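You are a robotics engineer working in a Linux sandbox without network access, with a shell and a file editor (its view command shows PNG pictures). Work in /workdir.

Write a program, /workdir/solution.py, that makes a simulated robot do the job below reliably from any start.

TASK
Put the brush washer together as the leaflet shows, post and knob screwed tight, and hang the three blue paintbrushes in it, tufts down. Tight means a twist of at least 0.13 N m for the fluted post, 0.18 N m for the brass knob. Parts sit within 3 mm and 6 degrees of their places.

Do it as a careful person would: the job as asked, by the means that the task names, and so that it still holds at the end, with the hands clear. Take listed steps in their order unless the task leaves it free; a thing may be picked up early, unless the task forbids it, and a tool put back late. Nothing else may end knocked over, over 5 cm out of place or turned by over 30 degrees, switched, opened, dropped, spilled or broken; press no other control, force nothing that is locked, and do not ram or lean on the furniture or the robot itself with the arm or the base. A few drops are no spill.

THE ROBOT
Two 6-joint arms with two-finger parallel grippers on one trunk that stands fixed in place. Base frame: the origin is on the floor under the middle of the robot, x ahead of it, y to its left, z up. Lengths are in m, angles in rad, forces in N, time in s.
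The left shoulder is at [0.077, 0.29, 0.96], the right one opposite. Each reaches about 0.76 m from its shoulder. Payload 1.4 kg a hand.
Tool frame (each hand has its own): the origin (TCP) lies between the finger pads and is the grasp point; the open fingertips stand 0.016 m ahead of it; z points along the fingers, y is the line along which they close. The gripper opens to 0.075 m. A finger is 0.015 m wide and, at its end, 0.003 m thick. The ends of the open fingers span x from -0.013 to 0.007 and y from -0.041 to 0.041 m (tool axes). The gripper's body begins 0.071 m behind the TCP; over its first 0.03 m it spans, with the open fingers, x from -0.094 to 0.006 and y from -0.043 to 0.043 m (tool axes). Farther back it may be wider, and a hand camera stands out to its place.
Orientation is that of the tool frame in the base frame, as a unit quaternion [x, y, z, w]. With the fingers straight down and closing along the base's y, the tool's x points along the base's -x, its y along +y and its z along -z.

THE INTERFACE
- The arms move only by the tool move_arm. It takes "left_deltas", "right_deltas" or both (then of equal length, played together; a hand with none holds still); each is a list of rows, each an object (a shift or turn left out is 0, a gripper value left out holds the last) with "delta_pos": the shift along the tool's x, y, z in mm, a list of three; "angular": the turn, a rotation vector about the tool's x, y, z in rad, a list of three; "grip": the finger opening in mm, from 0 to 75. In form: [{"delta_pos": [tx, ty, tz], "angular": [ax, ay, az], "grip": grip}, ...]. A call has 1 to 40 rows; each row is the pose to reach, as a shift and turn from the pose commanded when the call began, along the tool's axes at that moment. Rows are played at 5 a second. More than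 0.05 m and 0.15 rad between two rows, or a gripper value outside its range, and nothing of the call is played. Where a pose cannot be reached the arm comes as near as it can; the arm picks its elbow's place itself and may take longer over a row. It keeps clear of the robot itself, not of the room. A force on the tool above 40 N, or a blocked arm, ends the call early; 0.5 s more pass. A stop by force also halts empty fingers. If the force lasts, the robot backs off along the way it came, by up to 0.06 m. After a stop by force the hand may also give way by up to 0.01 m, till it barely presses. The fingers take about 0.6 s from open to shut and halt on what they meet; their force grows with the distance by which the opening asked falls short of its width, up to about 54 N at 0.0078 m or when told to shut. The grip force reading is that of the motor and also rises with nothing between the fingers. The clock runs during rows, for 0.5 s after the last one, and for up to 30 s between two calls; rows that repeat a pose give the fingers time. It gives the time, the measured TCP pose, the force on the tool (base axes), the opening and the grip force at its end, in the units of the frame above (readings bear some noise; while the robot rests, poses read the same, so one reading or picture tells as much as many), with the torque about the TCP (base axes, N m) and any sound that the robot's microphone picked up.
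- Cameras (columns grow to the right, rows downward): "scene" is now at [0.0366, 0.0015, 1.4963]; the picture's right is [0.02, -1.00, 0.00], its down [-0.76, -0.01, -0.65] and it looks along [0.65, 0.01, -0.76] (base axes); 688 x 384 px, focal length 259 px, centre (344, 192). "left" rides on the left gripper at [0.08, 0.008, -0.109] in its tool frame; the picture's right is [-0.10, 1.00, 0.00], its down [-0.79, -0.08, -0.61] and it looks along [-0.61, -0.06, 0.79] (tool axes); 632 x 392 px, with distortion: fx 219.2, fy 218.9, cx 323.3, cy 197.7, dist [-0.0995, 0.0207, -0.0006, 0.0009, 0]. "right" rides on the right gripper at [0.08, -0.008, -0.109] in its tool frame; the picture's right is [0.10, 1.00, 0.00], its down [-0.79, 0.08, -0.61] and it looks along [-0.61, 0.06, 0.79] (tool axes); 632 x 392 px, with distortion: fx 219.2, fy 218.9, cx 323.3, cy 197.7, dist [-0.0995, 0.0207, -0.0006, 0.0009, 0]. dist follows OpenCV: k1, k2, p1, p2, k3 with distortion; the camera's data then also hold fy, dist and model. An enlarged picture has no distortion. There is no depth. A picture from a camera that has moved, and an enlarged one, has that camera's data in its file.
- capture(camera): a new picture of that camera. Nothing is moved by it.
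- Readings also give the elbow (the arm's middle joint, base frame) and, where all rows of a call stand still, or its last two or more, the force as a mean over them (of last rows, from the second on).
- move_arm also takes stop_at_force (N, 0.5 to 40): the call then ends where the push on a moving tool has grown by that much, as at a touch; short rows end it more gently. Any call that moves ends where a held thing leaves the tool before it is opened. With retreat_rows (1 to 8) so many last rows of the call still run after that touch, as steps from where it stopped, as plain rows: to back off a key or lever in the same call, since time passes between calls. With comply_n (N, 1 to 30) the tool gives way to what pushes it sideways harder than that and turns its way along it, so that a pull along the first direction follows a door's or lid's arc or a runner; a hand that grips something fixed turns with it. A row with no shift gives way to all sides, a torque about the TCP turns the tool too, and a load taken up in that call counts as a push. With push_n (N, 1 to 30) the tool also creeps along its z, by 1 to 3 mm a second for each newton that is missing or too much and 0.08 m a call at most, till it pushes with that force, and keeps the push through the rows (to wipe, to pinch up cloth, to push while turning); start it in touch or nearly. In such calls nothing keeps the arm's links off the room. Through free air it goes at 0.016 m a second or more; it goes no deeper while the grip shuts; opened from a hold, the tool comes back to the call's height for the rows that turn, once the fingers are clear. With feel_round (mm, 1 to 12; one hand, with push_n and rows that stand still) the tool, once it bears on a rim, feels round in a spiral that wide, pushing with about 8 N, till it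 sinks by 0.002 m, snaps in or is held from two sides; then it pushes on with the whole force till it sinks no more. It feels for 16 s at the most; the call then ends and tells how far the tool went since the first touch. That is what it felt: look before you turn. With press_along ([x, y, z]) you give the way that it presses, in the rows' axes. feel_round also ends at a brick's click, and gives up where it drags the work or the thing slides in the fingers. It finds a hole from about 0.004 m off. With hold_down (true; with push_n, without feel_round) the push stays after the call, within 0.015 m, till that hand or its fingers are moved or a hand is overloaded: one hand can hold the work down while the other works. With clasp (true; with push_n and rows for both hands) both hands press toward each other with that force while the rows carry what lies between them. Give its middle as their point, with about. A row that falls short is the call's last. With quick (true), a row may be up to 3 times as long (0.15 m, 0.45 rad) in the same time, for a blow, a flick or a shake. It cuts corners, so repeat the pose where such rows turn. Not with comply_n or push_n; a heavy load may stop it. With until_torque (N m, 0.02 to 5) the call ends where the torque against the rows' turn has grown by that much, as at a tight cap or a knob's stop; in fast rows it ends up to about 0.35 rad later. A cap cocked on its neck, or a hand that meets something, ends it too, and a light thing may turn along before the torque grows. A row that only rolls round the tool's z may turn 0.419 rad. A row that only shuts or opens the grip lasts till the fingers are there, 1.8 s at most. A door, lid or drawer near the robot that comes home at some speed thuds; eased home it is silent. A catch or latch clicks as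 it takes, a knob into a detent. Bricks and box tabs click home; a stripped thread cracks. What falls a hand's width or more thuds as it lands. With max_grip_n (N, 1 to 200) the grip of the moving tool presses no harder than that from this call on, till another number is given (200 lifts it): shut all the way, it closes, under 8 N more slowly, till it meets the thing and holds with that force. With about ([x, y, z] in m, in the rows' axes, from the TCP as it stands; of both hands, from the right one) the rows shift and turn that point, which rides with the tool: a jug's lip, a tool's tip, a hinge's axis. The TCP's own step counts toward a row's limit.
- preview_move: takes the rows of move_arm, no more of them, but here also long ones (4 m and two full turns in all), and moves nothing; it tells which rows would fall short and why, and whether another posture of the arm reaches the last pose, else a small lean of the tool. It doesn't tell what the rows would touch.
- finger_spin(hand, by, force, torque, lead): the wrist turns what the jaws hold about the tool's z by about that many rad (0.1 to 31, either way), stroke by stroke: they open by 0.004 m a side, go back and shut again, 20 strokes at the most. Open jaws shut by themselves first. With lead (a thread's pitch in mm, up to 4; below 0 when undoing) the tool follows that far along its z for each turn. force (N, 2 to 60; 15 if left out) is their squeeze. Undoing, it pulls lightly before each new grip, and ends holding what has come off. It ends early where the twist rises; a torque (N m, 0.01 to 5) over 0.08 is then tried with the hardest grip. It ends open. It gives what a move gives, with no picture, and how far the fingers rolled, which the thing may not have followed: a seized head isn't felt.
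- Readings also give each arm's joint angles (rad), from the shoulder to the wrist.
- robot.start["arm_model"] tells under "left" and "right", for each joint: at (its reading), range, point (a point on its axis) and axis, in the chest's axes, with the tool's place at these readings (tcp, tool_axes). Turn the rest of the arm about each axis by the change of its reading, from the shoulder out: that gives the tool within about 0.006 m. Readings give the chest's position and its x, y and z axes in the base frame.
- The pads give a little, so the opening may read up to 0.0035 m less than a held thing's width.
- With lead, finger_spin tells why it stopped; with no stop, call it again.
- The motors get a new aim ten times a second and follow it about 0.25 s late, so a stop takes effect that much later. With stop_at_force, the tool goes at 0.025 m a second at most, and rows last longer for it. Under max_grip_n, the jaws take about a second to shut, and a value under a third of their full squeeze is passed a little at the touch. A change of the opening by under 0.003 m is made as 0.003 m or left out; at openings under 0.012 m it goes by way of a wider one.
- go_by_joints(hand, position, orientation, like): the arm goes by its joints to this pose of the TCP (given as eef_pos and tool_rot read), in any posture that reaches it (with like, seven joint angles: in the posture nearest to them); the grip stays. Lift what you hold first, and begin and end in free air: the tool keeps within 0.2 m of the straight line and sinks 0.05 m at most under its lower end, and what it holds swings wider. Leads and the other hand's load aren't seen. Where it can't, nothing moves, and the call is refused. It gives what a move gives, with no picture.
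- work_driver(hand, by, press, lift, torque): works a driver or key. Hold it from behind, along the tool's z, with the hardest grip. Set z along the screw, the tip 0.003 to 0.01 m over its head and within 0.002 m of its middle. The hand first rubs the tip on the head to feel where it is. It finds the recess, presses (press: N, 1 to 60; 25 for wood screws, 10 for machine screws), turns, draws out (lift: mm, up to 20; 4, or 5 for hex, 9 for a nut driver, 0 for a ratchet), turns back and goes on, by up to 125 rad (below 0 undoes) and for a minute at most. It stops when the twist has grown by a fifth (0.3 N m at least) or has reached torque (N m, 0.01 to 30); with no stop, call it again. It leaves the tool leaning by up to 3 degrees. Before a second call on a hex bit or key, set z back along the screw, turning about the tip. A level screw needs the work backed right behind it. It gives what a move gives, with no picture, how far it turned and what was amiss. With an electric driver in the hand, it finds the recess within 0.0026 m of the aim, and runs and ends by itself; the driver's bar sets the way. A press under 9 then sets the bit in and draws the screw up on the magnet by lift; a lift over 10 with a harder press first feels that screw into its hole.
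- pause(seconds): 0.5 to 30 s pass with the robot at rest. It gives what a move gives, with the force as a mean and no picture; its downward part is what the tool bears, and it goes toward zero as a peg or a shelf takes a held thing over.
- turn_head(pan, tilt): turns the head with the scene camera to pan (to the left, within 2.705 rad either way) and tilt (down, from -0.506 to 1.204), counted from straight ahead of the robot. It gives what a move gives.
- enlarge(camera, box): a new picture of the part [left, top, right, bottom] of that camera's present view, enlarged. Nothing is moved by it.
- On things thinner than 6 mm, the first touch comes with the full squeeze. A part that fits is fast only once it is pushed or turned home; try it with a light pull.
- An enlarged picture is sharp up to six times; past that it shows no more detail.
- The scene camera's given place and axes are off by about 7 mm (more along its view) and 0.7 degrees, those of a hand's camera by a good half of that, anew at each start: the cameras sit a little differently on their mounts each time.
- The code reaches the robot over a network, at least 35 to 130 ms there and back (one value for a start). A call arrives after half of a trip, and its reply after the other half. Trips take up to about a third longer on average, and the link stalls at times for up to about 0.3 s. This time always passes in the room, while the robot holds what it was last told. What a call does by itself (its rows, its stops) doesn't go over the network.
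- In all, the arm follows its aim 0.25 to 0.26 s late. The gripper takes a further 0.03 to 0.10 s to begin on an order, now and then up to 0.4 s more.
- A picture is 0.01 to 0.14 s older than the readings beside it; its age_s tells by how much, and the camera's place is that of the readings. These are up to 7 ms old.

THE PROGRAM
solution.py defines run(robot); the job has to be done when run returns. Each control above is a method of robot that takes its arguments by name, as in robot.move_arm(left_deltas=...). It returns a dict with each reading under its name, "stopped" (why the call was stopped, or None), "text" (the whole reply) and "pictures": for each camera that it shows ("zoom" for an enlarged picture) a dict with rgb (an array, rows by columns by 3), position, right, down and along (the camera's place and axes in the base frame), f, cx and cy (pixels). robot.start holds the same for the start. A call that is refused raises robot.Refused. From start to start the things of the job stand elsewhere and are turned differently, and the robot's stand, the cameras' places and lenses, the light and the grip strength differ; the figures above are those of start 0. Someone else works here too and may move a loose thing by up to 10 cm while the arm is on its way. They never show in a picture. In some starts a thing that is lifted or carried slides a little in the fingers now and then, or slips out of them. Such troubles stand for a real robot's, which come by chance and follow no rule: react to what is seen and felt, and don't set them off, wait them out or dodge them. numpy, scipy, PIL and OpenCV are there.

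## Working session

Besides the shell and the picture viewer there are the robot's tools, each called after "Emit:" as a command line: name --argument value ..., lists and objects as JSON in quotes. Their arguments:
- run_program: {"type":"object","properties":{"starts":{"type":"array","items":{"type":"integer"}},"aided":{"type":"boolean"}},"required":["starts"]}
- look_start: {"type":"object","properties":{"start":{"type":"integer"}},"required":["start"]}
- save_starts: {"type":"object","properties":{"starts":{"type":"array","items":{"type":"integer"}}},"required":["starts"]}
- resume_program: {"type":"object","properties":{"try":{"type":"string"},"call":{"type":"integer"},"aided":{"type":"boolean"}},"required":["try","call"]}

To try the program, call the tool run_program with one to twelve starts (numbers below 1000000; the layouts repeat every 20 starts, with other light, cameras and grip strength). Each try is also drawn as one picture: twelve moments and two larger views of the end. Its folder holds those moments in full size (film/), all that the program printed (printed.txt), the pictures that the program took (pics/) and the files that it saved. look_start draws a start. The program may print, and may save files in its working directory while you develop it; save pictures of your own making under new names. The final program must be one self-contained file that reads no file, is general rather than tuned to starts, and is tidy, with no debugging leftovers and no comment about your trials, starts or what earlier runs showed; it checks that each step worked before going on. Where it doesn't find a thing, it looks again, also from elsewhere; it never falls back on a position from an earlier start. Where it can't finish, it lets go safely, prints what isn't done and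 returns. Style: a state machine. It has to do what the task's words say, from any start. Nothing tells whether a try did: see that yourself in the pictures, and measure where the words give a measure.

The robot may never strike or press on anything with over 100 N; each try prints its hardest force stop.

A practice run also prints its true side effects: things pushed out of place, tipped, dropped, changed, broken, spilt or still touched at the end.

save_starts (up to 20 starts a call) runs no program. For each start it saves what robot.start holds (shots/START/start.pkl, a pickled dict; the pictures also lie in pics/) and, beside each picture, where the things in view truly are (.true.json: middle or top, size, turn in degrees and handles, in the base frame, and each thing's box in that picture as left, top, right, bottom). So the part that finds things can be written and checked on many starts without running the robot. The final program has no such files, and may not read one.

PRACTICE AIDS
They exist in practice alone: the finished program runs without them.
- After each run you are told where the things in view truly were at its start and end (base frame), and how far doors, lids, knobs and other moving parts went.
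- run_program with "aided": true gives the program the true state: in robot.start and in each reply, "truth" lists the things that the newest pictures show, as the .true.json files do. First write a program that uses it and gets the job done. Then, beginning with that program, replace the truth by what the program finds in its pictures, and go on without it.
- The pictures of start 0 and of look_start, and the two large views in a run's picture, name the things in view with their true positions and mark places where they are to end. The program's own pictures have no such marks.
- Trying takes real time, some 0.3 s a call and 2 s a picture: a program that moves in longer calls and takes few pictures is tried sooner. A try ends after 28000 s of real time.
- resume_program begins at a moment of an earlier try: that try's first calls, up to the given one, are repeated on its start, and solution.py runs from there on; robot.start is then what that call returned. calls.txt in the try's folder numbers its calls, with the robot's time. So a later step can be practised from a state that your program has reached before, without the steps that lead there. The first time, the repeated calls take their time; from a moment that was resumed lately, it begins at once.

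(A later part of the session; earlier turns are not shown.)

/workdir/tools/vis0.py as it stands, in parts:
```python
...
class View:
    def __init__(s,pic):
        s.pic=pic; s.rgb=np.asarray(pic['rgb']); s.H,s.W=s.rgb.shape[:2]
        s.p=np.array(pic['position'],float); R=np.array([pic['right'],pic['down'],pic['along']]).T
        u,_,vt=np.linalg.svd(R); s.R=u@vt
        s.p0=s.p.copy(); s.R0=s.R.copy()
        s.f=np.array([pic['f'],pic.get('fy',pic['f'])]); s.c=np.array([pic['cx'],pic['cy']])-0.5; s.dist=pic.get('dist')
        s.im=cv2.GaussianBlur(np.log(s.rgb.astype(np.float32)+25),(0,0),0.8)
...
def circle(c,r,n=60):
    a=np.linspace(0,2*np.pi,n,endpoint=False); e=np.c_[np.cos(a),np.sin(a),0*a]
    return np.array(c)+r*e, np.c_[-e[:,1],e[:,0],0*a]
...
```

View /workdir/v/a.png

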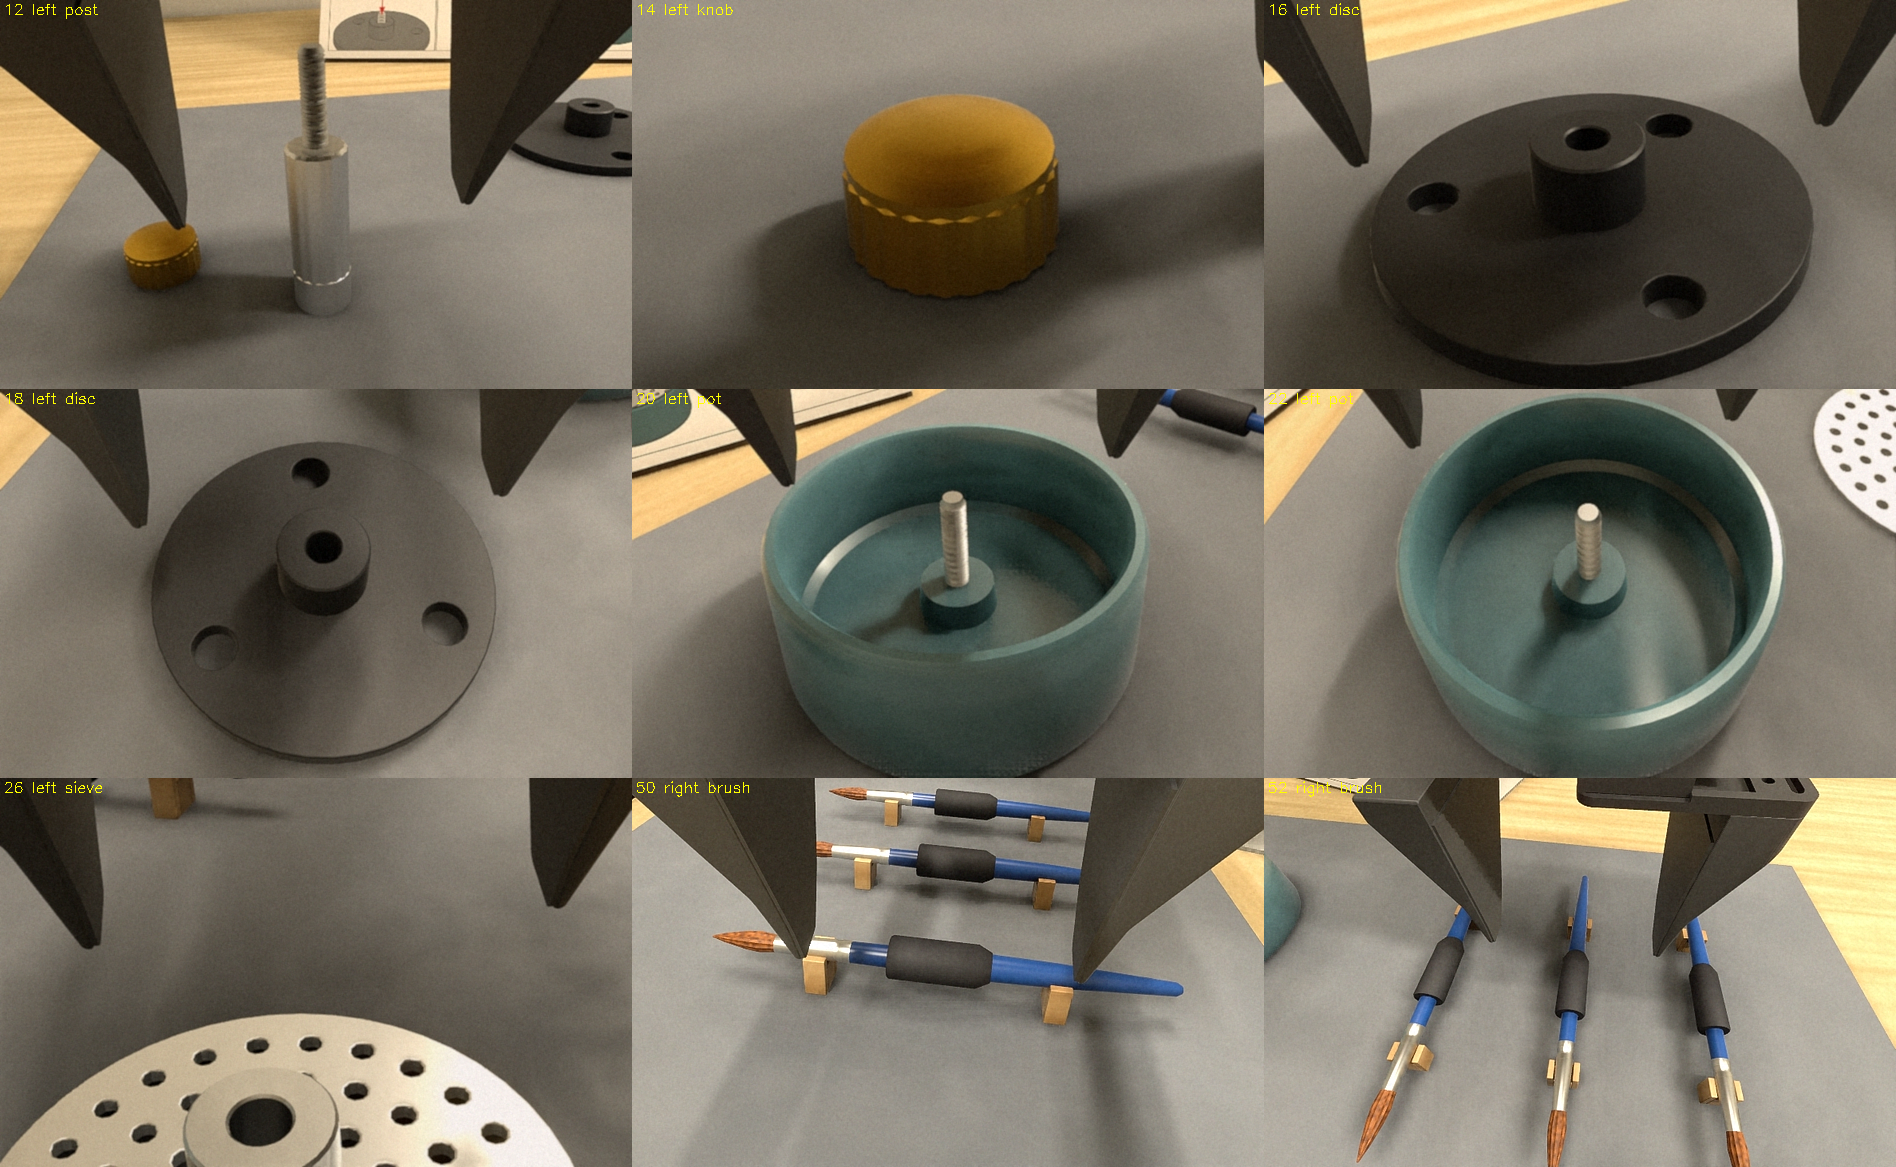

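```bash
cd /workdir; cat > src/a_head.py <<'EOF'
import itertools

import cv2
import numpy as np
from scipy.linalg import block_diag
from scipy.spatial import ConvexHull
from scipy.spatial.transform import Rotation

MM = 0.001
DEG = np.pi / 180
X, Y, Z = np.eye(3)


# ---------------------------------------------------------------------------------------------
# Poses (4 x 4 matrices) and twists (shift and rotation vector about a pose's own origin)
# ---------------------------------------------------------------------------------------------

def rot(vector):
    return cv2.Rodrigues(np.asarray(vector, float))[0]


def rotvec(matrix):
    return Rotation.from_matrix(matrix).as_rotvec()


def pose(position=(0, 0, 0), axes=np.eye(3)):
    out = np.eye(4)
    out[:3, :3], out[:3, 3] = axes, position
    return out


def inverse(frame):
    return pose(-frame[:3, :3].T @ frame[:3, 3], frame[:3, :3].T)


def carry(frame, points):
    return np.asarray(points, float) @ frame[:3, :3].T + frame[:3, 3]


def shifted(frame, shift):
    return pose(frame[:3, 3] + shift, frame[:3, :3])


def twisted(frame, twist):
    return pose(frame[:3, 3] + twist[:3], rot(twist[3:]) @ frame[:3, :3])


def twist_to(goal, frame):
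    return np.r_[goal[:3, 3] - frame[:3, 3], rotvec(goal[:3, :3] @ frame[:3, :3].T)]


def swung(frame, point, vector):
    """The pose turned by a rotation vector about a point."""
    return pose(point, rot(vector)) @ shifted(frame, -np.asarray(point))


def norm(vector):
    return np.linalg.norm(vector, axis=-1)


def unit(vector):
    return vector / (norm(vector)[..., None] + 1e-12)


def turn_between(start, end):
    """The shortest rotation vector that takes one direction to another."""
    axis = np.cross(start, end)
    return unit(axis) * np.arctan2(norm(axis), start @ end)


def slant(frame):
    """The angle between a pose's z and the vertical."""
    return np.arccos(np.clip(frame[2, 2], -1, 1))


def spread(shift, turn):
    """A twist covariance from standard deviations in mm and degrees (one number or three each)."""
    return np.diag(np.r_[np.ones(3) * shift * MM, np.ones(3) * turn * DEG] ** 2 + 1e-12)


def cross_matrix(vector):
    return np.cross(np.eye(3), vector)


EOF
cat > src/c_vision.py <<'EOF'
# ---------------------------------------------------------------------------------------------
# Pictures, and the fitting of outlines to their edges
# ---------------------------------------------------------------------------------------------

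class Body:
    """A frame, with or without a shape, whose pose is given relative to a parent frame."""

    def __init__(self, local, shape=None, parent=None, name=""):
        self.local, self.shape, self.parent, self.name = local, shape, parent, name

    @property
    def base(self):
        return np.eye(4) if self.parent is None else self.parent.world

    @property
    def world(self):
        return self.base @ self.local

    @property
    def position(self):
        return self.world[:3, 3]

    def rides_on(self, other):
        return self is other or (self.parent is not None and self.parent.rides_on(other))

    def put(self, world, parent=None):
        self.parent = parent
        self.local = inverse(self.base) @ world


def camera_pose(picture):
    left, _, right = np.linalg.svd(np.array([picture["right"], picture["down"], picture["along"]]).T)
    return pose(picture["position"], left @ right)


class View:
    """A picture and the camera frame that it was taken from."""

    def __init__(self, picture, camera):
        self.camera = camera
        self.rgb = np.asarray(picture["rgb"])
        self.size = np.array(self.rgb.shape[1::-1])
        self.focal = np.array([picture["f"], picture.get("fy", picture["f"])])
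        self.centre = np.array([picture["cx"], picture["cy"]]) - 0.5
        self.distortion = picture.get("dist")
        self.smooth = cv2.GaussianBlur(self.rgb.astype(np.float32), (0, 0), 0.8)
        self.grain = 0.15 + float(np.median(norm(np.diff(self.smooth[::4], axis=1))))

    def project(self, points):
        """Pixels of points in the base frame; what is behind the camera lands far outside."""
        local = carry(inverse(self.camera.world), points)
        flat = local[..., :2] / np.maximum(local[..., 2:], 1e-3)
        if self.distortion is not None:
            k1, k2, p1, p2, k3 = self.distortion
            x, y = np.moveaxis(np.clip(flat, -4, 4), -1, 0)
            r2 = x * x + y * y
            gain = 1 + r2 * (k1 + r2 * (k2 + r2 * k3))
            flat = np.stack([x * gain + 2 * p1 * x * y + p2 * (r2 + 2 * x * x),
                             y * gain + 2 * p2 * x * y + p1 * (r2 + 2 * y * y)], -1)
        return np.where(local[..., 2:] > 0.02, flat * self.focal + self.centre, -1e4)

    def on_level(self, pixels, height):
        """Where the rays of pixels meet a level plane (for pictures without distortion)."""
        flat = (np.atleast_2d(pixels) - self.centre) / self.focal
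        frame = self.camera.world
        rays = np.c_[flat, np.ones(len(flat))] @ frame[:3, :3].T
        return frame[:3, 3] + rays * (height - frame[2, 3]) / np.minimum(rays[:, 2:], -1e-3)

    def shows(self, pixels, margin=3):
        return ((pixels >= margin) & (pixels <= self.size - 1 - margin)).all(-1)

    def sample(self, pixels, image=None):
        """Interpolated values at a two-dimensional array of pixels."""
        return cv2.remap(self.smooth if image is None else image, pixels.astype(np.float32), None,
                         cv2.INTER_LINEAR, borderMode=cv2.BORDER_REPLICATE)

    def edges_across(self, pixels, normals, reach, keep=6):
        """Offsets (px) and strengths (0 to 1) of the best edges on a line through each pixel."""
        steps = np.arange(-np.ceil(reach.max()) - 1, np.ceil(reach.max()) + 1.1, 0.5)
        line = pixels[:, None] + steps[:, None] * normals[:, None]
        along = (normals[:, ::-1] * [-1, 1])[:, None]
        strips = [self.sample(line + side * along) for side in (-2, 0, 2)]
        mean = sum(strips) / 3
        slope = norm(mean[:, 2:] - mean[:, :-2])
        askew = norm(strips[2] - strips[0])[:, 2:-2] / 4
        before, here, after = slope[:, :-2], slope[:, 1:-1], slope[:, 2:]
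        offsets = steps[2:-2] + 0.25 * (before - after) / np.minimum(before - 2 * here + after, -1e-6)
        clear = np.maximum(here - 1.5 * askew - 0.7 * self.grain, 0)
        strength = clear / (clear + 1.5 * self.grain + 0.02 * mean[:, 2:-2].mean(-1))
        strength *= (here >= before) & (here > after) & self.shows(line[:, 2:-2], 2)
        strength *= np.abs(steps[2:-2]) <= reach[:, None]
        best = np.argsort(-strength, axis=1)[:, :keep]
        strength = np.take_along_axis(strength, best, 1)
        return np.where(strength > 0, np.take_along_axis(offsets, best, 1), 1e3), strength


def outline(view, body, blockers, spacing=7):
    """The visible edge points of a body in a view: points, pixels, normals and edge numbers."""
    eye, frame = view.camera.position, body.world
    points, tangents, labels = body.shape.edges(carry(inverse(frame), eye))
    points, tangents = carry(frame, points), tangents @ frame[:3, :3].T
    pixels = view.project(points)
    length = np.cumsum(np.minimum(norm(np.diff(pixels, axis=0, prepend=1e4)), spacing)) // spacing
    keep = np.flatnonzero((np.diff(length, prepend=-1) > 0) & view.shows(pixels))
    for other in blockers:
        if len(keep):
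            back = inverse(other.world)
            keep = keep[~other.shape.hides(carry(back, points[keep]), carry(back, eye), other is body)]
    along = unit(view.project(points[keep] + 1e-4 * tangents[keep]) - pixels[keep])
    return points[keep], pixels[keep], along[:, ::-1] * [-1, 1], labels[keep]


class Fit:
    """Moves some frames until the outlines of bodies lie on the edges in the views.

    `loose` maps each frame that may move to the covariance of its twist, in its parent's axes.
    Afterwards `support` tells for each body which share of its outline was met by an edge,
    `seen` how many outline points were in view, and `covariance` how sure each frame now is.
    """

    def __init__(self, views, bodies, loose, blockers, rounds=(1, 0.4, 0.1, 0)):
        self.views, self.bodies, self.blockers = views, bodies, blockers
        self.frames = list(loose)
        self.prior = block_diag(*loose.values())
        self.stiffness = np.linalg.inv(self.prior)
        self.random = np.random.default_rng(0)
        self.support, self.seen = dict.fromkeys(bodies, 0.0), dict.fromkeys(bodies, 0)
        self.covariance, self.score = dict(loose), 0.0
        anchors = [frame.local for frame in self.frames]
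        for scale in rounds:
            self.drift = np.concatenate([twist_to(f.local, a) for f, a in zip(self.frames, anchors)])
            if not self._gather(scale):
                return
            guesses = self._guess(scale) if scale else [np.zeros(len(self.drift))]
            steps = np.array([self._polish(guess) for guess in guesses])
            scores = self._rate(steps)
            step, self.score = steps[scores.argmax()], scores.max()
            for frame, twist in zip(self.frames, step.reshape(-1, 6)):
                frame.local = twisted(frame.local, twist)
        self._report(step)

    def _gather(self, scale):
        """Collects outline points, how they move with each frame, and the edges near them."""
        rows = []
        for view, (number, body) in itertools.product(self.views, enumerate(self.bodies)):
            points, pixels, normals, labels = outline(view, body, self.blockers)
            if len(points) < 3:
                continue
            pull = np.stack([((view.project(points + 1e-5 * axis) - pixels) * normals).sum(1) / 1e-5
                             for axis in (X, Y, Z)], 1)
            columns = []
            for frame in self.frames:
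                axes = frame.base[:3, :3] * (int(body.rides_on(frame)) - int(view.camera.rides_on(frame)))
                columns += [pull @ axes, np.cross(points - frame.position, pull) @ axes]
            slopes = np.hstack(columns)
            blur = np.hypot(0.55, body.shape.tolerance * norm(pull))
            doubt = scale * np.sqrt(((slopes @ self.prior) * slopes).sum(1))
            offsets, strengths = view.edges_across(pixels, normals, np.minimum(3 * (doubt + blur), 60))
            weights = np.minimum(1, np.sqrt(12 / np.bincount(labels)[labels]))
            rows.append((slopes, blur, offsets, strengths, weights, np.full(len(points), number)))
        if rows:
            (self.slopes, self.blur, self.offsets, self.strengths,
             self.weights, self.owners) = map(np.concatenate, zip(*rows))
        return bool(rows) and self.strengths.any()

    def _match(self, steps, widen=1.0):
        """For each step, outline point and nearby edge: the miss in pixels and the agreement."""
        miss = self.offsets - (steps @ self.slopes.T)[..., None]
        return miss, self.strengths / (1 + (miss / (1.5 * widen * self.blur[:, None])) ** 2) ** 2

    def _rate(self, steps, widen=1.0):
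        total = steps + self.drift
        strain = ((total @ self.stiffness) * total).sum(1)
        return self._match(steps, widen)[1].max(-1) @ self.weights - 0.5 * strain

    def _guess(self, scale, count=200, keep=5):
        """Draws poses by pinning random outline points to random edges; returns the best."""
        means = np.zeros((count, len(self.drift)))
        covariances = np.tile(self.prior * scale ** 2, (count, 1, 1))
        chance = self.strengths.max(1) * self.weights * self.slopes.any(1) + 1e-9
        chance /= np.sqrt(np.bincount(self.owners, chance))[self.owners]
        each = np.arange(count)
        for _ in range(8 + len(self.drift)):
            point = self.random.choice(len(chance), count, p=chance / chance.sum())
            slope = self.slopes[point]
            gain = np.einsum("hij,hj->hi", covariances, slope)
            variance = (gain * slope).sum(1) + (1.5 * self.blur[point]) ** 2
            miss = self.offsets[point] - (means * slope).sum(1)[:, None]
            odds = self.strengths[point] ** 2 * np.exp(-0.5 * miss ** 2 / variance[:, None])
            pick = (odds / self.random.exponential(size=odds.shape)).argmax(1)
            used = (odds[each, pick] > 0.02) / variance
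            means += gain * (used * miss[each, pick])[:, None]
            covariances -= used[:, None, None] * gain[:, :, None] * gain[:, None, :]
        return [np.zeros(len(self.drift)), *means[np.argsort(-self._rate(means, 2.0))[:keep]]]

    def _normal_equations(self, step, widen):
        miss, agreement = self._match(step, widen)
        nearest = np.arange(len(miss)), agreement.argmax(1)
        weighted = self.slopes.T * (agreement[nearest] * self.weights / self.blur ** 2)
        return (weighted @ self.slopes + self.stiffness,
                weighted @ miss[nearest] - self.stiffness @ (step + self.drift))

    def _polish(self, step):
        for widen in (3, 2.5, 2, 2, 1.5, 1.5, 1, 1, 1):
            step = step + np.linalg.solve(*self._normal_equations(step, widen))
        return step

    def _report(self, step):
        covariance = np.linalg.inv(self._normal_equations(step, 1)[0])
        for k, frame in enumerate(self.frames):
            self.covariance[frame] = covariance[6 * k:6 * k + 6, 6 * k:6 * k + 6]
        met = self._match(step)[1].max(1) > 0.12
        for number, body in enumerate(self.bodies):
            own = self.owners == number
            self.seen[body] = int(own.sum())
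            self.support[body] = float(met[own].mean()) if own.any() else 0.0


EOF
cat > src/b_shapes.py <<'EOF'
# ---------------------------------------------------------------------------------------------
# Shapes (sizes in mm)
# ---------------------------------------------------------------------------------------------

class Lathed:
    """A shape that is round about its z.

    rings:  circular edges (z, radius) or (z, radius, x, y)
    walls:  cones (z0, radius0, z1, radius1) whose two side lines show
    solids: tubes (z0, z1, inner radius, outer radius) that hide what lies behind them
    """

    def __init__(self, rings, walls, solids, tolerance=0.15):
        self.walls, self.solids = np.array(walls) * MM, np.array(solids) * MM
        self.tolerance = tolerance * MM
        self.height, self.radius = self.solids[:, 1].max(), self.solids[:, 3].max()
        self.rings = []
        for z, radius, *middle in rings:
            angles = np.linspace(0, 2 * np.pi, int(12 + 4 * radius), endpoint=False)
            out = np.c_[np.cos(angles), np.sin(angles), 0 * angles]
            self.rings.append(((radius * out + [*(middle or (0, 0)), z]) * MM, np.cross(Z, out)))

    def edges(self, eye):
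        """Points, tangents and edge numbers of the outline as seen from a point."""
        curves = list(self.rings)
        for (z0, r0, z1, r1), side in itertools.product(self.walls, (-1, 1)):
            cosine = (r0 + (r1 - r0) * (eye[2] - z0) / (z1 - z0)) / max(norm(eye[:2]), 1e-6)
            if abs(cosine) < 0.95:
                angle = np.arctan2(eye[1], eye[0]) + side * np.arccos(cosine)
                out = np.array([np.cos(angle), np.sin(angle), 0])
                curves.append(segment(r0 * out + z0 * Z, r1 * out + z1 * Z, MM))
        return joined(curves)

    def hides(self, points, eye, own):
        """Which points are hidden from the eye; the shape's own edges get the benefit of doubt."""
        margin = -0.3 * MM if own else 0.6 * MM
        rays = eye - points
        rise = np.where(np.abs(rays[:, 2]) < 1e-9, 1e-9, rays[:, 2])
        closest = -(points[:, :2] * rays[:, :2]).sum(1) / (norm(rays[:, :2]) ** 2 + 1e-12)
        hidden = np.zeros(len(points), bool)
        for z0, z1, inner, outer in self.solids:
            ends = np.sort([(z0 - margin - points[:, 2]) / rise, (z1 + margin - points[:, 2]) / rise], 0)
            enter, leave = np.clip(ends, 0, 1)
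            radii = norm(points[:, :2] + np.array([enter, leave, np.clip(closest, enter, leave)])[..., None]
                         * rays[:, :2])
            hidden |= (leave > enter) & (radii.min(0) < outer + margin) & (radii.max(0) > inner - margin)
        return hidden


class Faceted:
    """A shape with straight edges (pairs of points) and convex blocks (lists of corners)."""

    def __init__(self, lines, blocks, step, tolerance=0.15, margin=1.0):
        self.tolerance, self.margin = tolerance * MM, margin * MM
        self.lines = [segment(*np.array(line) * MM, step * MM) for line in lines]
        self.blocks = [ConvexHull(np.array(block) * MM).equations for block in blocks]

    def edges(self, eye):
        return joined(self.lines)

    def hides(self, points, eye, own):
        hidden = np.zeros(len(points), bool)
        for planes in self.blocks:
            outside = points @ planes[:, :3].T + planes[:, 3] - (-0.3 * MM if own else self.margin)
            rate = (eye - points) @ planes[:, :3].T
            crossing = -outside / np.where(np.abs(rate) < 1e-12, 1e-12, rate)
            enter = np.where(rate < 0, crossing, 0).max(1).clip(0, None)
            hidden |= enter < np.where(rate >= 0, crossing, 1).min(1).clip(None, 1)
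        return hidden


def segment(start, end, step):
    count = max(3, int(norm(end - start) / step))
    shares = (np.arange(count)[:, None] + 0.5) / count
    return start + shares * (end - start), np.tile(unit(end - start), (count, 1))


def joined(curves):
    labels = [np.full(len(points), k) for k, (points, _) in enumerate(curves)]
    return (*map(np.vstack, zip(*curves)), np.concatenate(labels))


def around(radius, count, phase=0.0):
    angles = phase + 2 * np.pi * np.arange(count) / count
    return np.c_[radius * np.cos(angles), radius * np.sin(angles)]


def box(xs, ys, zs):
    return list(itertools.product(xs, ys, zs))


def loop(corners):
    return list(zip(corners, corners[1:] + corners[:1]))


EOF
cat > src/b2_parts.py <<'EOF'
BOARD_CORNERS = [(165, 430), (165, -430), (-165, -430), (-165, 430)]
BOARD = Faceted(loop([(x, y, 0) for x, y in BOARD_CORNERS]) + loop([(x, y, -12) for x, y in BOARD_CORNERS]),
                [box((-165, 165), (-430, 430), (-12, 0))], step=2.5, tolerance=0.2)
POT = Lathed(rings=[(46, 52.5), (44.5, 56.5), (51, 3), (0, 56.5)], walls=[(1, 56.5, 44, 56.5), (17, 4, 49, 4)],
             solids=[(0, 46, 52.5, 56.5), (0, 6, 0, 56.5), (0, 16, 0, 12.5), (0, 50, 0, 4)])
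SIEVE = Lathed(rings=[(2, 47), (23, 10.5), (23, 4.5)], walls=[(3, 10.5, 22, 10.5)], solids=[(0, 2, 0, 47), (0, 23, 4.5, 10.5)])
DISC = Lathed(rings=[(5, 44.5), (0, 44.5), (21, 11), (21, 4.5)] + [(5, 5.5, x, y) for x, y in around(32, 3)], walls=[(6, 11, 20, 11)], solids=[(0, 5, 0, 44.5), (0, 21, 4.5, 11)])
POST = Lathed(rings=[(62, 10), (91, 3)], walls=[(13, 10, 61, 10), (63, 4, 89, 4)], solids=[(0, 62, 0, 10), (0, 90, 0, 4)])
KNOB = Lathed(rings=[(0, 14), (14, 13.5)], walls=[(1, 14, 13, 14)], solids=[(0, 14, 0, 14)])
EOF
cat > tools/lib.py <<'EOF'
import pickle, sys, json, glob, os
for _f in os.environ.get('PARTS','a_head b_shapes b2_parts c_vision').split():
    exec(compile(open(f'/workdir/src/{_f}.py').read(),f'/workdir/src/{_f}.py','exec'))
np.set_printoptions(precision=3,suppress=True,linewidth=170)
def grid(ims,cols):
    h=max(i.shape[0] for i in ims); w=max(i.shape[1] for i in ims); M=np.zeros((h*((len(ims)+cols-1)//cols),w*cols,3),np.uint8)
    for k,i in enumerate(ims): r,c=divmod(k,cols); M[r*h:r*h+i.shape[0],c*w:c*w+i.shape[1]]=i
    return M
def draw(v,bodies,blockers,sc=1,flip=False,text=''):
    im=cv2.resize(np.ascontiguousarray(v.rgb[...,::-1]),None,fx=sc,fy=sc,interpolation=cv2.INTER_CUBIC)
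    for k,b in enumerate(bodies):
        for u in (outline(v,b,blockers)[1]+0.5)*sc-0.5:
            cv2.circle(im,(int(round(u[0]*4)),int(round(u[1]*4))),3,[(0,0,255),(0,255,0),(255,0,255),(0,255,255)][k%4],-1,cv2.LINE_AA,2)
    if flip: im=np.ascontiguousarray(im[::-1,::-1])
    cv2.putText(im,text,(3,14),0,0.5,(0,255,255),1)
    return im
def tw(t): return np.round(np.r_[t[:3]/MM,t[3:]/DEG],2)
EOF
cat > tools/dims.py <<'EOF'
exec(open('tools/lib.py').read())
LOG=pickle.load(open('runs/004_start2/log.pkl','rb'))
T={t['name']:t for d in LOG[:24] for t in d['reply']['truth']}
def mk(n,s): return Body(pose([*T[n]['centre'][:2],0.742],rot(Z*T[n]['yaw']*DEG)),s,name=n)
board=Body(pose([0.39,0.005,0.742]),BOARD,name='board'); pot=Body(pose([0.42,0.005,0.742]),POT,name='pot')
sieve,disc,post,knob=mk('washer sieve',SIEVE),mk('brush holder disc',DISC),mk('fluted post',POST),mk('brass knob',KNOB)
B=[board,pot,sieve,disc,post,knob]
cam=Body(camera_pose(LOG[0]['pic'])); V=[View(d['pic'],cam) for d in LOG[:11]]
import time; t0=time.time()
f=Fit(V[:1],B,{cam:spread(10,0.8)},B); print(tw(twist_to(cam.local,camera_pose(LOG[0]['pic']))),f.support.values(),time.time()-t0)
f=Fit(V[1:],B,{cam:spread(5,0.4),**{b:spread((0.4,0.4,0),(0,0,1)) for b in B[2:]}},B); print(tw(twist_to(cam.local,camera_pose(LOG[0]['pic']))),f.support.values(),time.time()-t0, tw(np.sqrt(np.diag(f.covariance[cam]))))
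cv2.imwrite('v/a.png',grid([draw(v,B,B) for v in V[1:5]+V[7:9]],3))
EOF
python3 tools/dims.py
```

```text
[-2.85  2.19  2.36 -0.12 -0.88  0.43] dict_values([1.0, 0.9032258064516129, 0.7619047619047619, 0.6, 0.8181818181818182, 1.0]) 0.08032822608947754
[-1.13  0.62  3.06 -0.03 -0.76  0.44] dict_values([0.9905579399141631, 0.5079787234042553, 0.6217948717948718, 0.3545706371191136, 0.7054263565891473, 0.96875]) 0.7054882049560547 [0.24 0.23 0.16 0.01 0.02 0.01]
```

View /workdir/v/a.png

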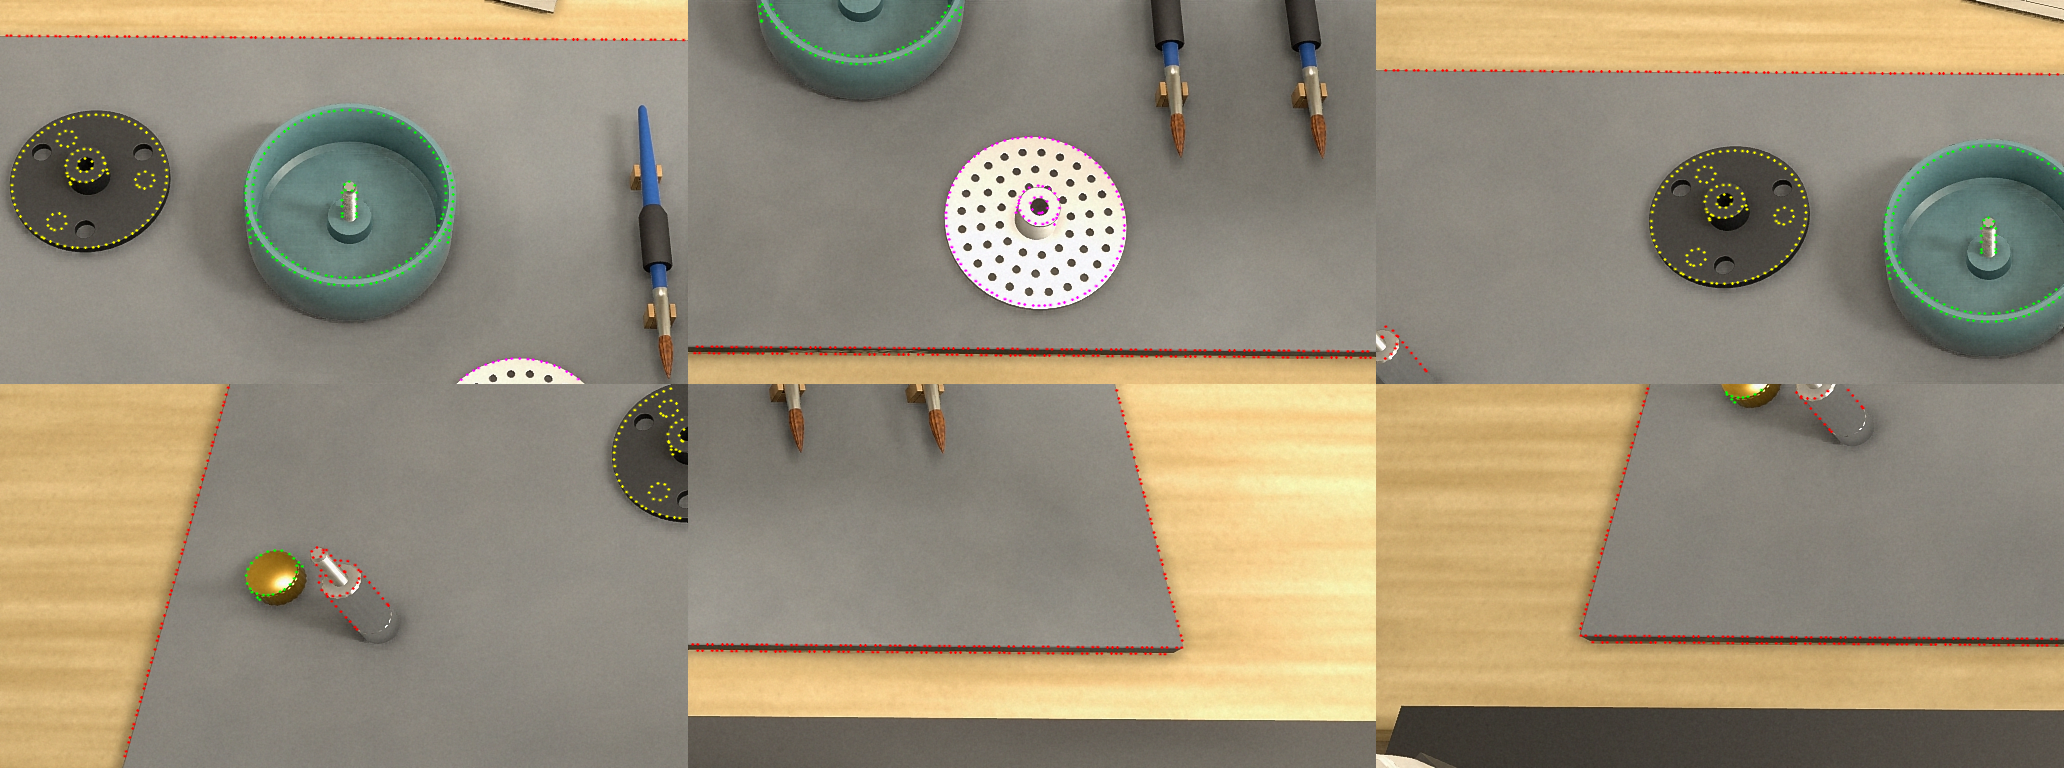

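```bash
cd /workdir; cat > tools/fing.py <<'EOF'
exec(open('tools/lib.py').read())
LOG=pickle.load(open('runs/003_start7/log.pkl','rb'))
ims=[]
for d in LOG:
    if d['tag'] in('fingz75','fingz50','fingz10'):
        tool=pose(d['left']['p'],d['left']['R']); cam=Body(inverse(tool)@camera_pose(d['pic'])); v=View(d['pic'],cam)
        print(d['tag'],d['left']['open'],cam.local, v.focal,v.centre)
        im=np.clip(255*(v.rgb[...,::-1]/255.)**0.55,0,255).astype(np.uint8)
        im=cv2.resize(im,None,fx=1.5,fy=1.5,interpolation=cv2.INTER_CUBIC)
        g=d['left']['open']/2
        for s in (-1,1):
            u=(v.project(np.array([[0.0065,s*g,0.016]]))[0]+.5)*1.5
            cv2.circle(im,(int(u[0]),int(u[1])),2,(0,0,255),-1)
        ims.append(im)
    if d['tag']=='fing75':
        im=np.clip(255*(d['pic']['rgb'][...,::-1]/255.)**0.55,0,255).astype(np.uint8)
        ims.append(cv2.resize(im,None,fx=1.5,fy=1.5,interpolation=cv2.INTER_CUBIC))
cv2.imwrite('v/a.png',grid(ims,2))
EOF
python3 tools/fing.py
```

```text
fingz75 0.0749 [[-0.096 -0.788 -0.608  0.08 ]
 [ 0.995 -0.077 -0.057  0.008]
 [-0.002 -0.611  0.792 -0.109]
 [ 0.     0.     0.     1.   ]] [735.4 735.4] [318.8 212. ]
fingz50 0.0502 [[-0.096 -0.788 -0.608  0.08 ]
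 [ 0.995 -0.078 -0.057  0.008]
 [-0.002 -0.61   0.792 -0.109]
 [ 0.     0.     0.     1.   ]] [735.4 735.4] [318.8 212. ]
fingz10 0.0099 [[-0.096 -0.788 -0.608  0.08 ]
 [ 0.995 -0.078 -0.057  0.008]
 [-0.002 -0.611  0.792 -0.109]
 [ 0.     0.     0.     1.   ]] [735.4 735.4] [318.8 212. ]
```

View /workdir/v/a.png

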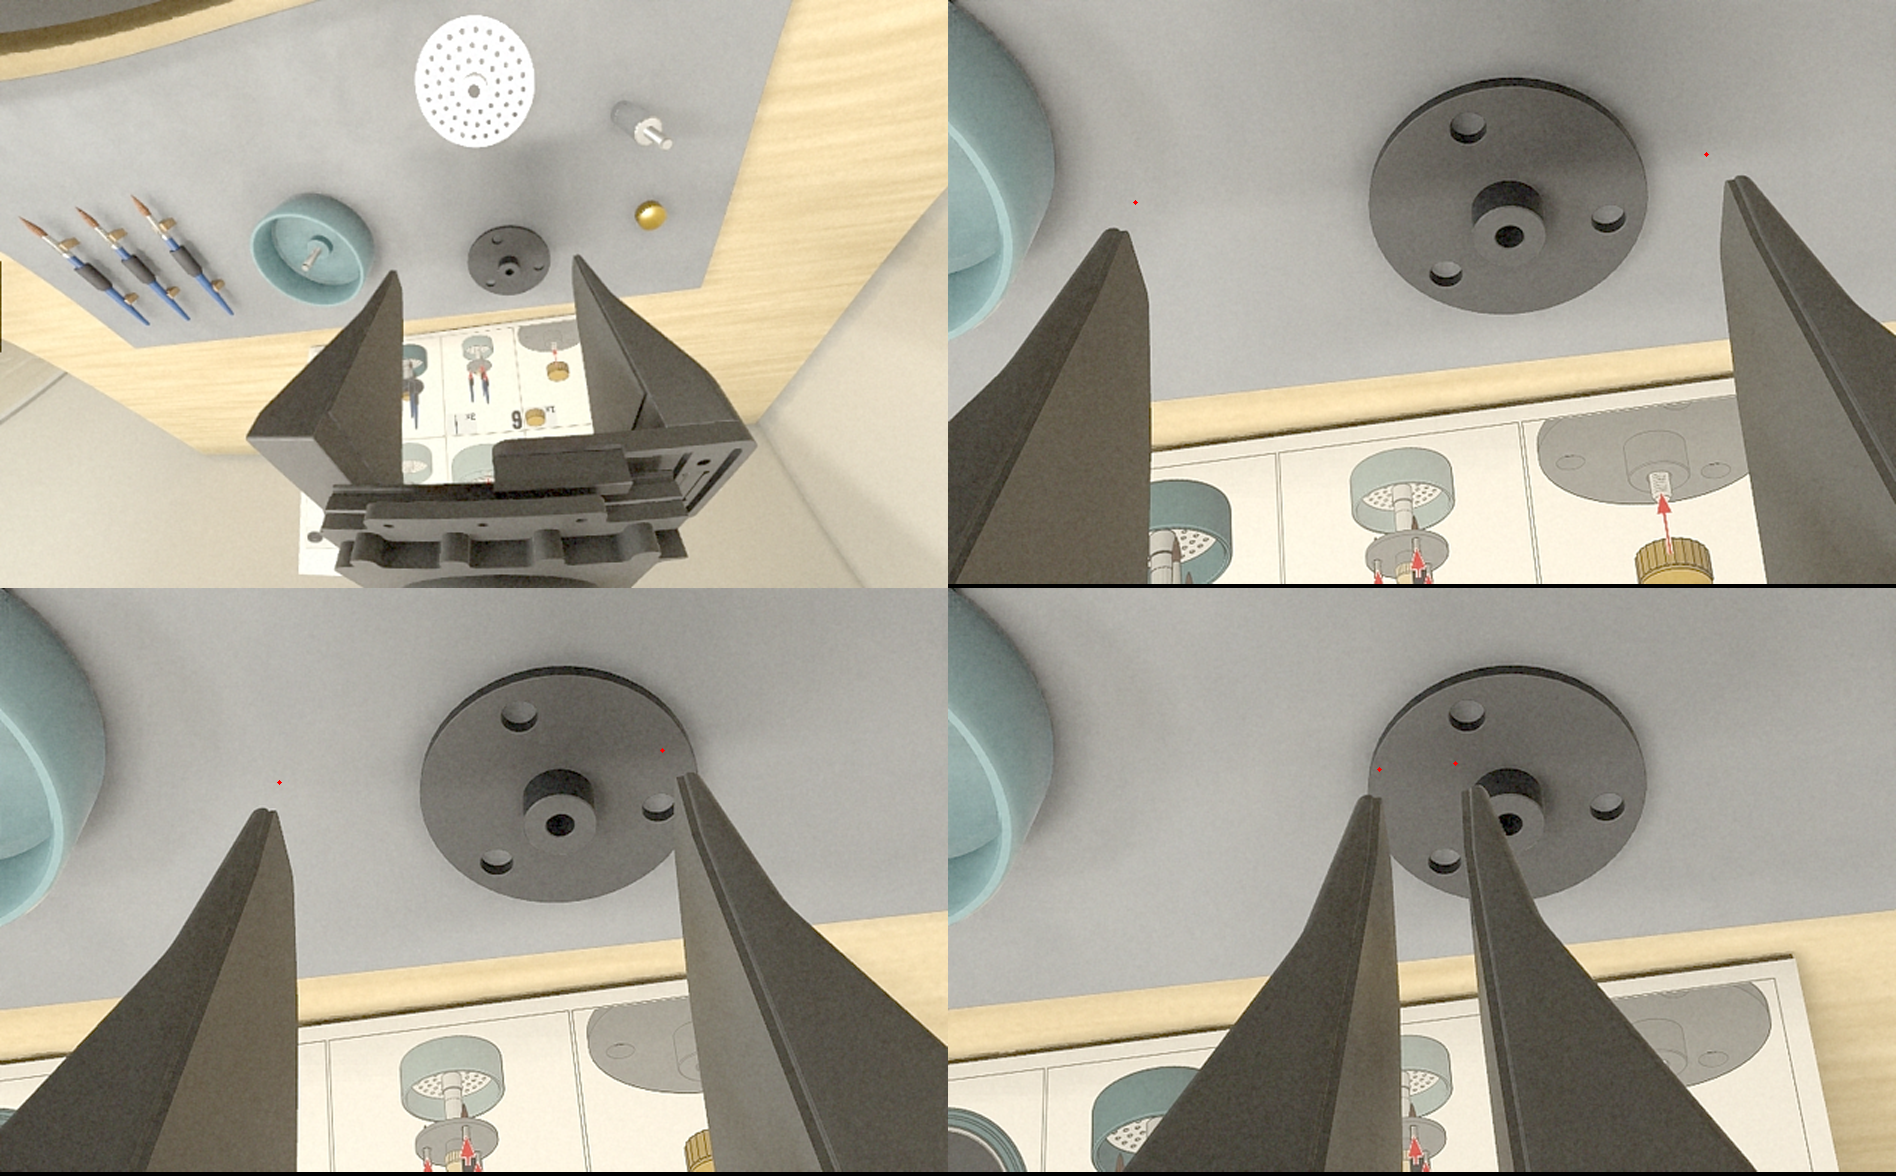

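```bash
cd /workdir; cat > tools/fing2.py <<'EOF'
exec(open('tools/lib.py').read())
from scipy.optimize import least_squares
LOG=pickle.load(open('runs/003_start7/log.pkl','rb'))
D=[d for d in LOG if d['tag'] in ('fingz75','fingz50','fingz30','fingz20','fingz10','fing75','fing50','fing30')]
tool=pose(D[0]['left']['p'],D[0]['left']['R']); M0=inverse(tool)@camera_pose(D[0]['pic']); cam=Body(M0.copy())
V=[View(d['pic'],cam) for d in D]; C0=[v.centre.copy() for v in V]
def lines(x):
    ya,yk,zk,yo,xb,zm,ym=x[6:13]
    return [((6.3,ya,-42),(6.3,yk,zk)),((6.3,yk,zk),(6.3,yo,14.5)),((5.7,2.4,15.5),(5.7,0.4,15.5)),((4,0,16),(xb,0,16)),((xb,0,16),(-33,ym,zm))]
def pts(x,k):
    cam.local=twisted(M0,np.r_[x[:3]*MM,x[3:6]*DEG]); g=D[k]['left']['open']/2/MM
    if V[k].distortion is not None: V[k].centre=C0[k]+x[13:15]
    P=[];Tn=[]
    for s in (-1,1):
        for (a,b),n in zip(lines(x),(15,15,5,8,15)):
            a=(np.array(a)+[0,g,0])*[1,s,1]*MM; b=(np.array(b)+[0,g,0])*[1,s,1]*MM
            t=np.linspace(.12,.88,n)[:,None]; P.append(a+t*(b-a)); Tn.append(np.tile(unit(b-a),(n,1)))
    P=np.vstack(P);Tn=np.vstack(Tn); uv=V[k].project(P); t=unit(V[k].project(P+1e-4*Tn)-uv)
    return uv,t[:,::-1]*[-1,1]
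x=np.array([-1.5,-0.5,7,0,0,0,20,7,-8,2.8,-6,-15,0.3,0,0.])
for reach in (12,10,8,6,4,3,2,2):
    obs=[]
    for k in range(len(V)):
        uv,n=pts(x,k); r=reach if V[k].distortion is None else max(2,reach/2.5)
        o,s=V[k].edges_across(uv,n,np.full(len(uv),r)); ok=(s[:,0]>0.4)&V[k].shows(uv); obs.append((uv+o[:,:1]*n,n,ok))
    def f(x): return np.concatenate([((pts(x,k)[0]-o[0])*o[1]).sum(1)[o[2]] for k,o in enumerate(obs)]+[x[3:6]/0.1,[(x[12]-0.3)/0.3]])
    r=least_squares(f,x,loss='cauchy',f_scale=reach/5); x=r.x; print(x,np.median(np.abs(r.fun)))
print(lines(x))
EOF
python3 tools/fing2.py
```

```text
[  0.061  -0.36    8.491   0.112  -0.892   0.062  20.703   7.659 -12.065   2.551  -7.176 -16.652   0.643   0.066   0.291] 0.2424766438848804
[  0.327  -0.346   8.696   0.108  -1.042   0.075  20.853   7.57  -11.551   2.534  -7.619 -17.312   0.69    0.076   0.28 ] 0.2548186043308964
[  0.398  -0.306   8.727   0.111  -1.077   0.095  20.876   7.575 -11.536   2.527  -7.57  -17.298   0.687   0.046   0.261] 0.23637639064446128
[  0.536  -0.29    8.834   0.118  -1.152   0.096  20.93    7.589 -11.52    2.514  -7.644 -17.473   0.685   0.041   0.26 ] 0.23672023656070074
[  0.623  -0.253   8.885   0.12   -1.206   0.115  20.951   7.59  -11.522   2.488  -7.76  -17.797   0.683   0.036   0.271] 0.2244828748729361
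[  0.665  -0.225   8.921   0.124  -1.238   0.128  20.961   7.581 -11.518   2.473  -7.892 -18.01    0.686   0.027   0.27 ] 0.21680372706263065
[  0.68   -0.187   8.957   0.126  -1.262   0.15   20.963   7.556 -11.498   2.453  -7.928 -18.01    0.692   0.021   0.285] 0.21041973277779097
[  0.676  -0.196   8.957   0.126  -1.26    0.144  20.962   7.558 -11.507   2.452  -7.918 -18.019   0.686   0.021   0.285] 0.22146437512811648
[((6.3, np.float64(20.96191409113366), -42), (6.3, np.float64(7.5579204463311545), np.float64(-11.507479381276266))), ((6.3, np.float64(7.5579204463311545), np.float64(-11.507479381276266)), (6.3, np.float64(2.451793314086766), 14.5)), ((5.7, 2.4, 15.5), (5.7, 0.4, 15.5)), ((4, 0, 16), (np.float64(-7.918489338020308), 0, 16)), ((np.float64(-7.918489338020308), 0, 16), (-33, np.float64(0.6863195650110823), np.float64(-18.018708039047706)))]
```

```bash
cd /workdir; cat > tools/fing3.py <<'EOF'
exec(open('tools/lib.py').read())
def finger(s):
    L=[((6.3,21,-42),(6.3,7.56,-11.5)),((6.3,7.56,-11.5),(6.3,2.45,14.5)),((5.7,2.4,15.5),(5.7,0.4,15.5)),((4,0,16),(-7.9,0,16)),((-7.9,0,16),(-33,0.7,-18))]
    return Faceted(np.array(L)*[1,s,1],[],0.5,0.1)
res={'left':[],'right':[]}; ims=[]
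for s in range(20):
    st=pickle.load(open(f'shots/{s}/start.pkl','rb'))
    for c in ('left','right'):
        tool=pose(st[c+'_eef_pos'],Rotation.from_quat(st[c+'_tool_rot']).as_matrix()); M0=inverse(tool)@camera_pose(st['pictures'][c])
        cam=Body(M0.copy()); v=View(st['pictures'][c],cam); g=st[c+'_opening']/2
        F=[Body(pose([0,k*g,0]),finger(k)) for k in (-1,1)]
        f=Fit([v],F,{cam:spread(4,0.4)},[])
        t=tw(twist_to(cam.local,M0)); res[c].append(t); print(s,c,t,np.round(list(f.support.values()),2), np.round(M0[:3,:3].T@t[:3],1))
    if s==0: print(M0)
for c in res: print(c,np.mean(res[c],0),np.std(res[c],0))
EOF
python3 tools/fing3.py
```

```text
0 left [ 2.55  3.14  0.96 -0.21 -0.59  0.03] [0.96 1.  ] [ 2.9 -2.8 -1. ]
0 right [ 2.57 -3.59 -2.01 -0.27 -0.5   0.23] [1. 1.] [-3.3 -1.1 -3.4]
[[ 0.094 -0.788 -0.609  0.079]
 [ 0.996  0.075  0.057 -0.008]
 [ 0.001 -0.612  0.791 -0.109]
 [ 0.     0.     0.     1.   ]]
1 left [ 1.55 -1.56  5.99  0.3  -0.52  0.  ] [1.   0.88] [-1.7 -4.8  3.9]
1 right [-0.71 -1.46  5.33 -0.19 -0.72  0.06] [1. 1.] [-1.5 -2.8  4.6]
2 left [ 2.3   1.    5.44  0.06 -0.73  0.05] [1. 1.] [ 0.8 -5.2  2.8]
2 right [-2.84 -1.9  -1.75 -0.15 -0.61  0.07] [1.   0.92] [-2.2  3.2  0.2]
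3 left [-3.26 -2.1   4.17  0.28 -0.33 -0.05] [1. 1.] [-1.8  0.2  5.4]
3 right [ 3.03  2.64 -1.22  0.03 -0.51 -0.22] [1. 1.] [ 2.9 -1.4 -2.6]
4 left [-4.33  2.66  1.41  0.18 -0.55 -0.15] [1.   0.96] [3.1 2.3 3.6]
4 right [-4.35  3.61 12.82 -0.48 -0.49  0.1 ] [1.   0.96] [ 3.2 -4.1 13. ]
5 left [-5.37  1.47 11.59 -0.12 -0.51 -0.06] [1.   0.96] [ 2.  -3.  12.3]
5 right [ 5.52  2.59  0.99 -0.12 -0.31 -0.1 ] [1. 1.] [ 3.1 -4.8 -2.4]
6 left [ 1.58  1.55  1.26  0.29 -0.36 -0.2 ] [1.   0.96] [ 1.4 -2.1 -0.1]
6 right [ 2.39 -3.31  0.46 -0.25 -0.58  0.04] [1. 1.] [-3.1 -2.4 -1.3]
7 left [-0.66 -0.4   8.4   0.11 -0.53 -0.01] [0.93 1.  ] [-0.3 -4.6  7.1]
7 right [-3.56  0.19  3.42 -0.13 -0.73  0.06] [0.96 1.  ] [-0.2  0.7  4.9]
8 left [-5.28 -1.56  0.71 -0.34 -0.46  0.23] [1. 1.] [-1.   3.8  3.9]
8 right [ 0.5  -2.8   0.73  0.01 -0.74 -0.13] [1. 1.] [-2.7 -1.1  0.1]
9 left [-0.94 -0.95 -3.89 -0.08 -0.52  0.07] [1.   0.96] [-0.9  3.2 -2.4]
9 right [-0.95  0.79  7.05 -0.29 -0.28  0.13] [1. 1.] [ 0.7 -3.5  6.2]
10 left [ 1.3   0.42 -0.75 -0.11 -0.5   0.08] [0.96 1.  ] [ 0.3 -0.6 -1.4]
10 right [ 3.67  0.58 -1.41  0.03 -0.67 -0.1 ] [1.   0.96] [ 0.9 -2.  -3.3]
11 left [-0.56 -4.12  1.72  0.04 -0.34  0.01] [1. 1.] [-4.  -0.3  2. ]
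11 right [ 4.19 -0.3  -0.75  0.26 -0.43 -0.2 ] [0.96 0.92] [ 0.1 -2.9 -3.2]
12 left [ 2.1  -1.84  5.64  0.08 -0.63  0.07] [1.   0.96] [-2.  -5.   3.3]
12 right [ 7.73  0.59 -1.25  0.16 -0.3  -0.22] [1.   0.96] [ 1.3 -5.3 -5.7]
13 left [-1.23  1.22 -1.71  0.09 -0.35 -0.03] [1. 1.] [ 1.3  1.9 -0.7]
13 right [ 7.11 -0.04  0.55 -0.29 -0.55 -0.03] [1.   0.96] [ 0.7 -5.9 -3.9]
14 left [-7.41 -0.35  7.45 -0.03 -0.27  0.02] [1. 1.] [ 0.4  1.3 10.4]
14 right [ 1.25 -3.43  0.27 -0.18 -0.66  0.13] [1. 1.] [-3.3 -1.4 -0.8]
15 left [ 4.02 -2.82  2.22  0.37 -0.22 -0.12] [1. 1.] [-3.2 -4.3 -0.5]
15 right [-1.72 -3.   -0.39  0.16 -0.51 -0.13] [1. 1.] [-3.2  1.4  0.6]
16 left [ 1.2   0.32 -1.41 -0.28 -0.37  0.09] [1.   0.92] [ 0.2 -0.1 -1.9]
16 right [-0.37 -0.44  2.27 -0.41 -0.53  0.16] [0.96 0.96] [-0.5 -1.1  2. ]
17 left [ 0.71  0.44  7.02 -0.16 -0.67  0.01] [0.96 0.96] [ 0.4 -4.9  5.1]
17 right [ 1.1  -0.96  1.57  0.03 -0.51 -0.13] [1.   0.96] [-0.9 -1.9  0.5]
18 left [-6.6   2.22  9.25 -0.18 -0.45 -0.01] [1.   0.96] [ 2.8 -0.7 11.2]
18 right [-1.43 -3.94  0.78  0.2  -0.48 -0.09] [0.96 1.  ] [-4.1  0.4  1.3]
19 left [ 5.05  0.64 -4.44  0.1  -0.43  0.04] [1. 1.] [ 0.2 -1.3 -6.6]
19 right [-0.67 -3.94  0.49  0.34 -0.66 -0.18] [0.96 1.  ] [-4.  -0.1  0.6]
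left [-0.664 -0.031  3.052  0.019 -0.466  0.004] [3.502 1.851 4.341 0.198 0.131 0.091]
right [ 1.123 -0.906  1.397 -0.077 -0.538 -0.027] [3.3   2.259 3.453 0.222 0.134 0.136]
```

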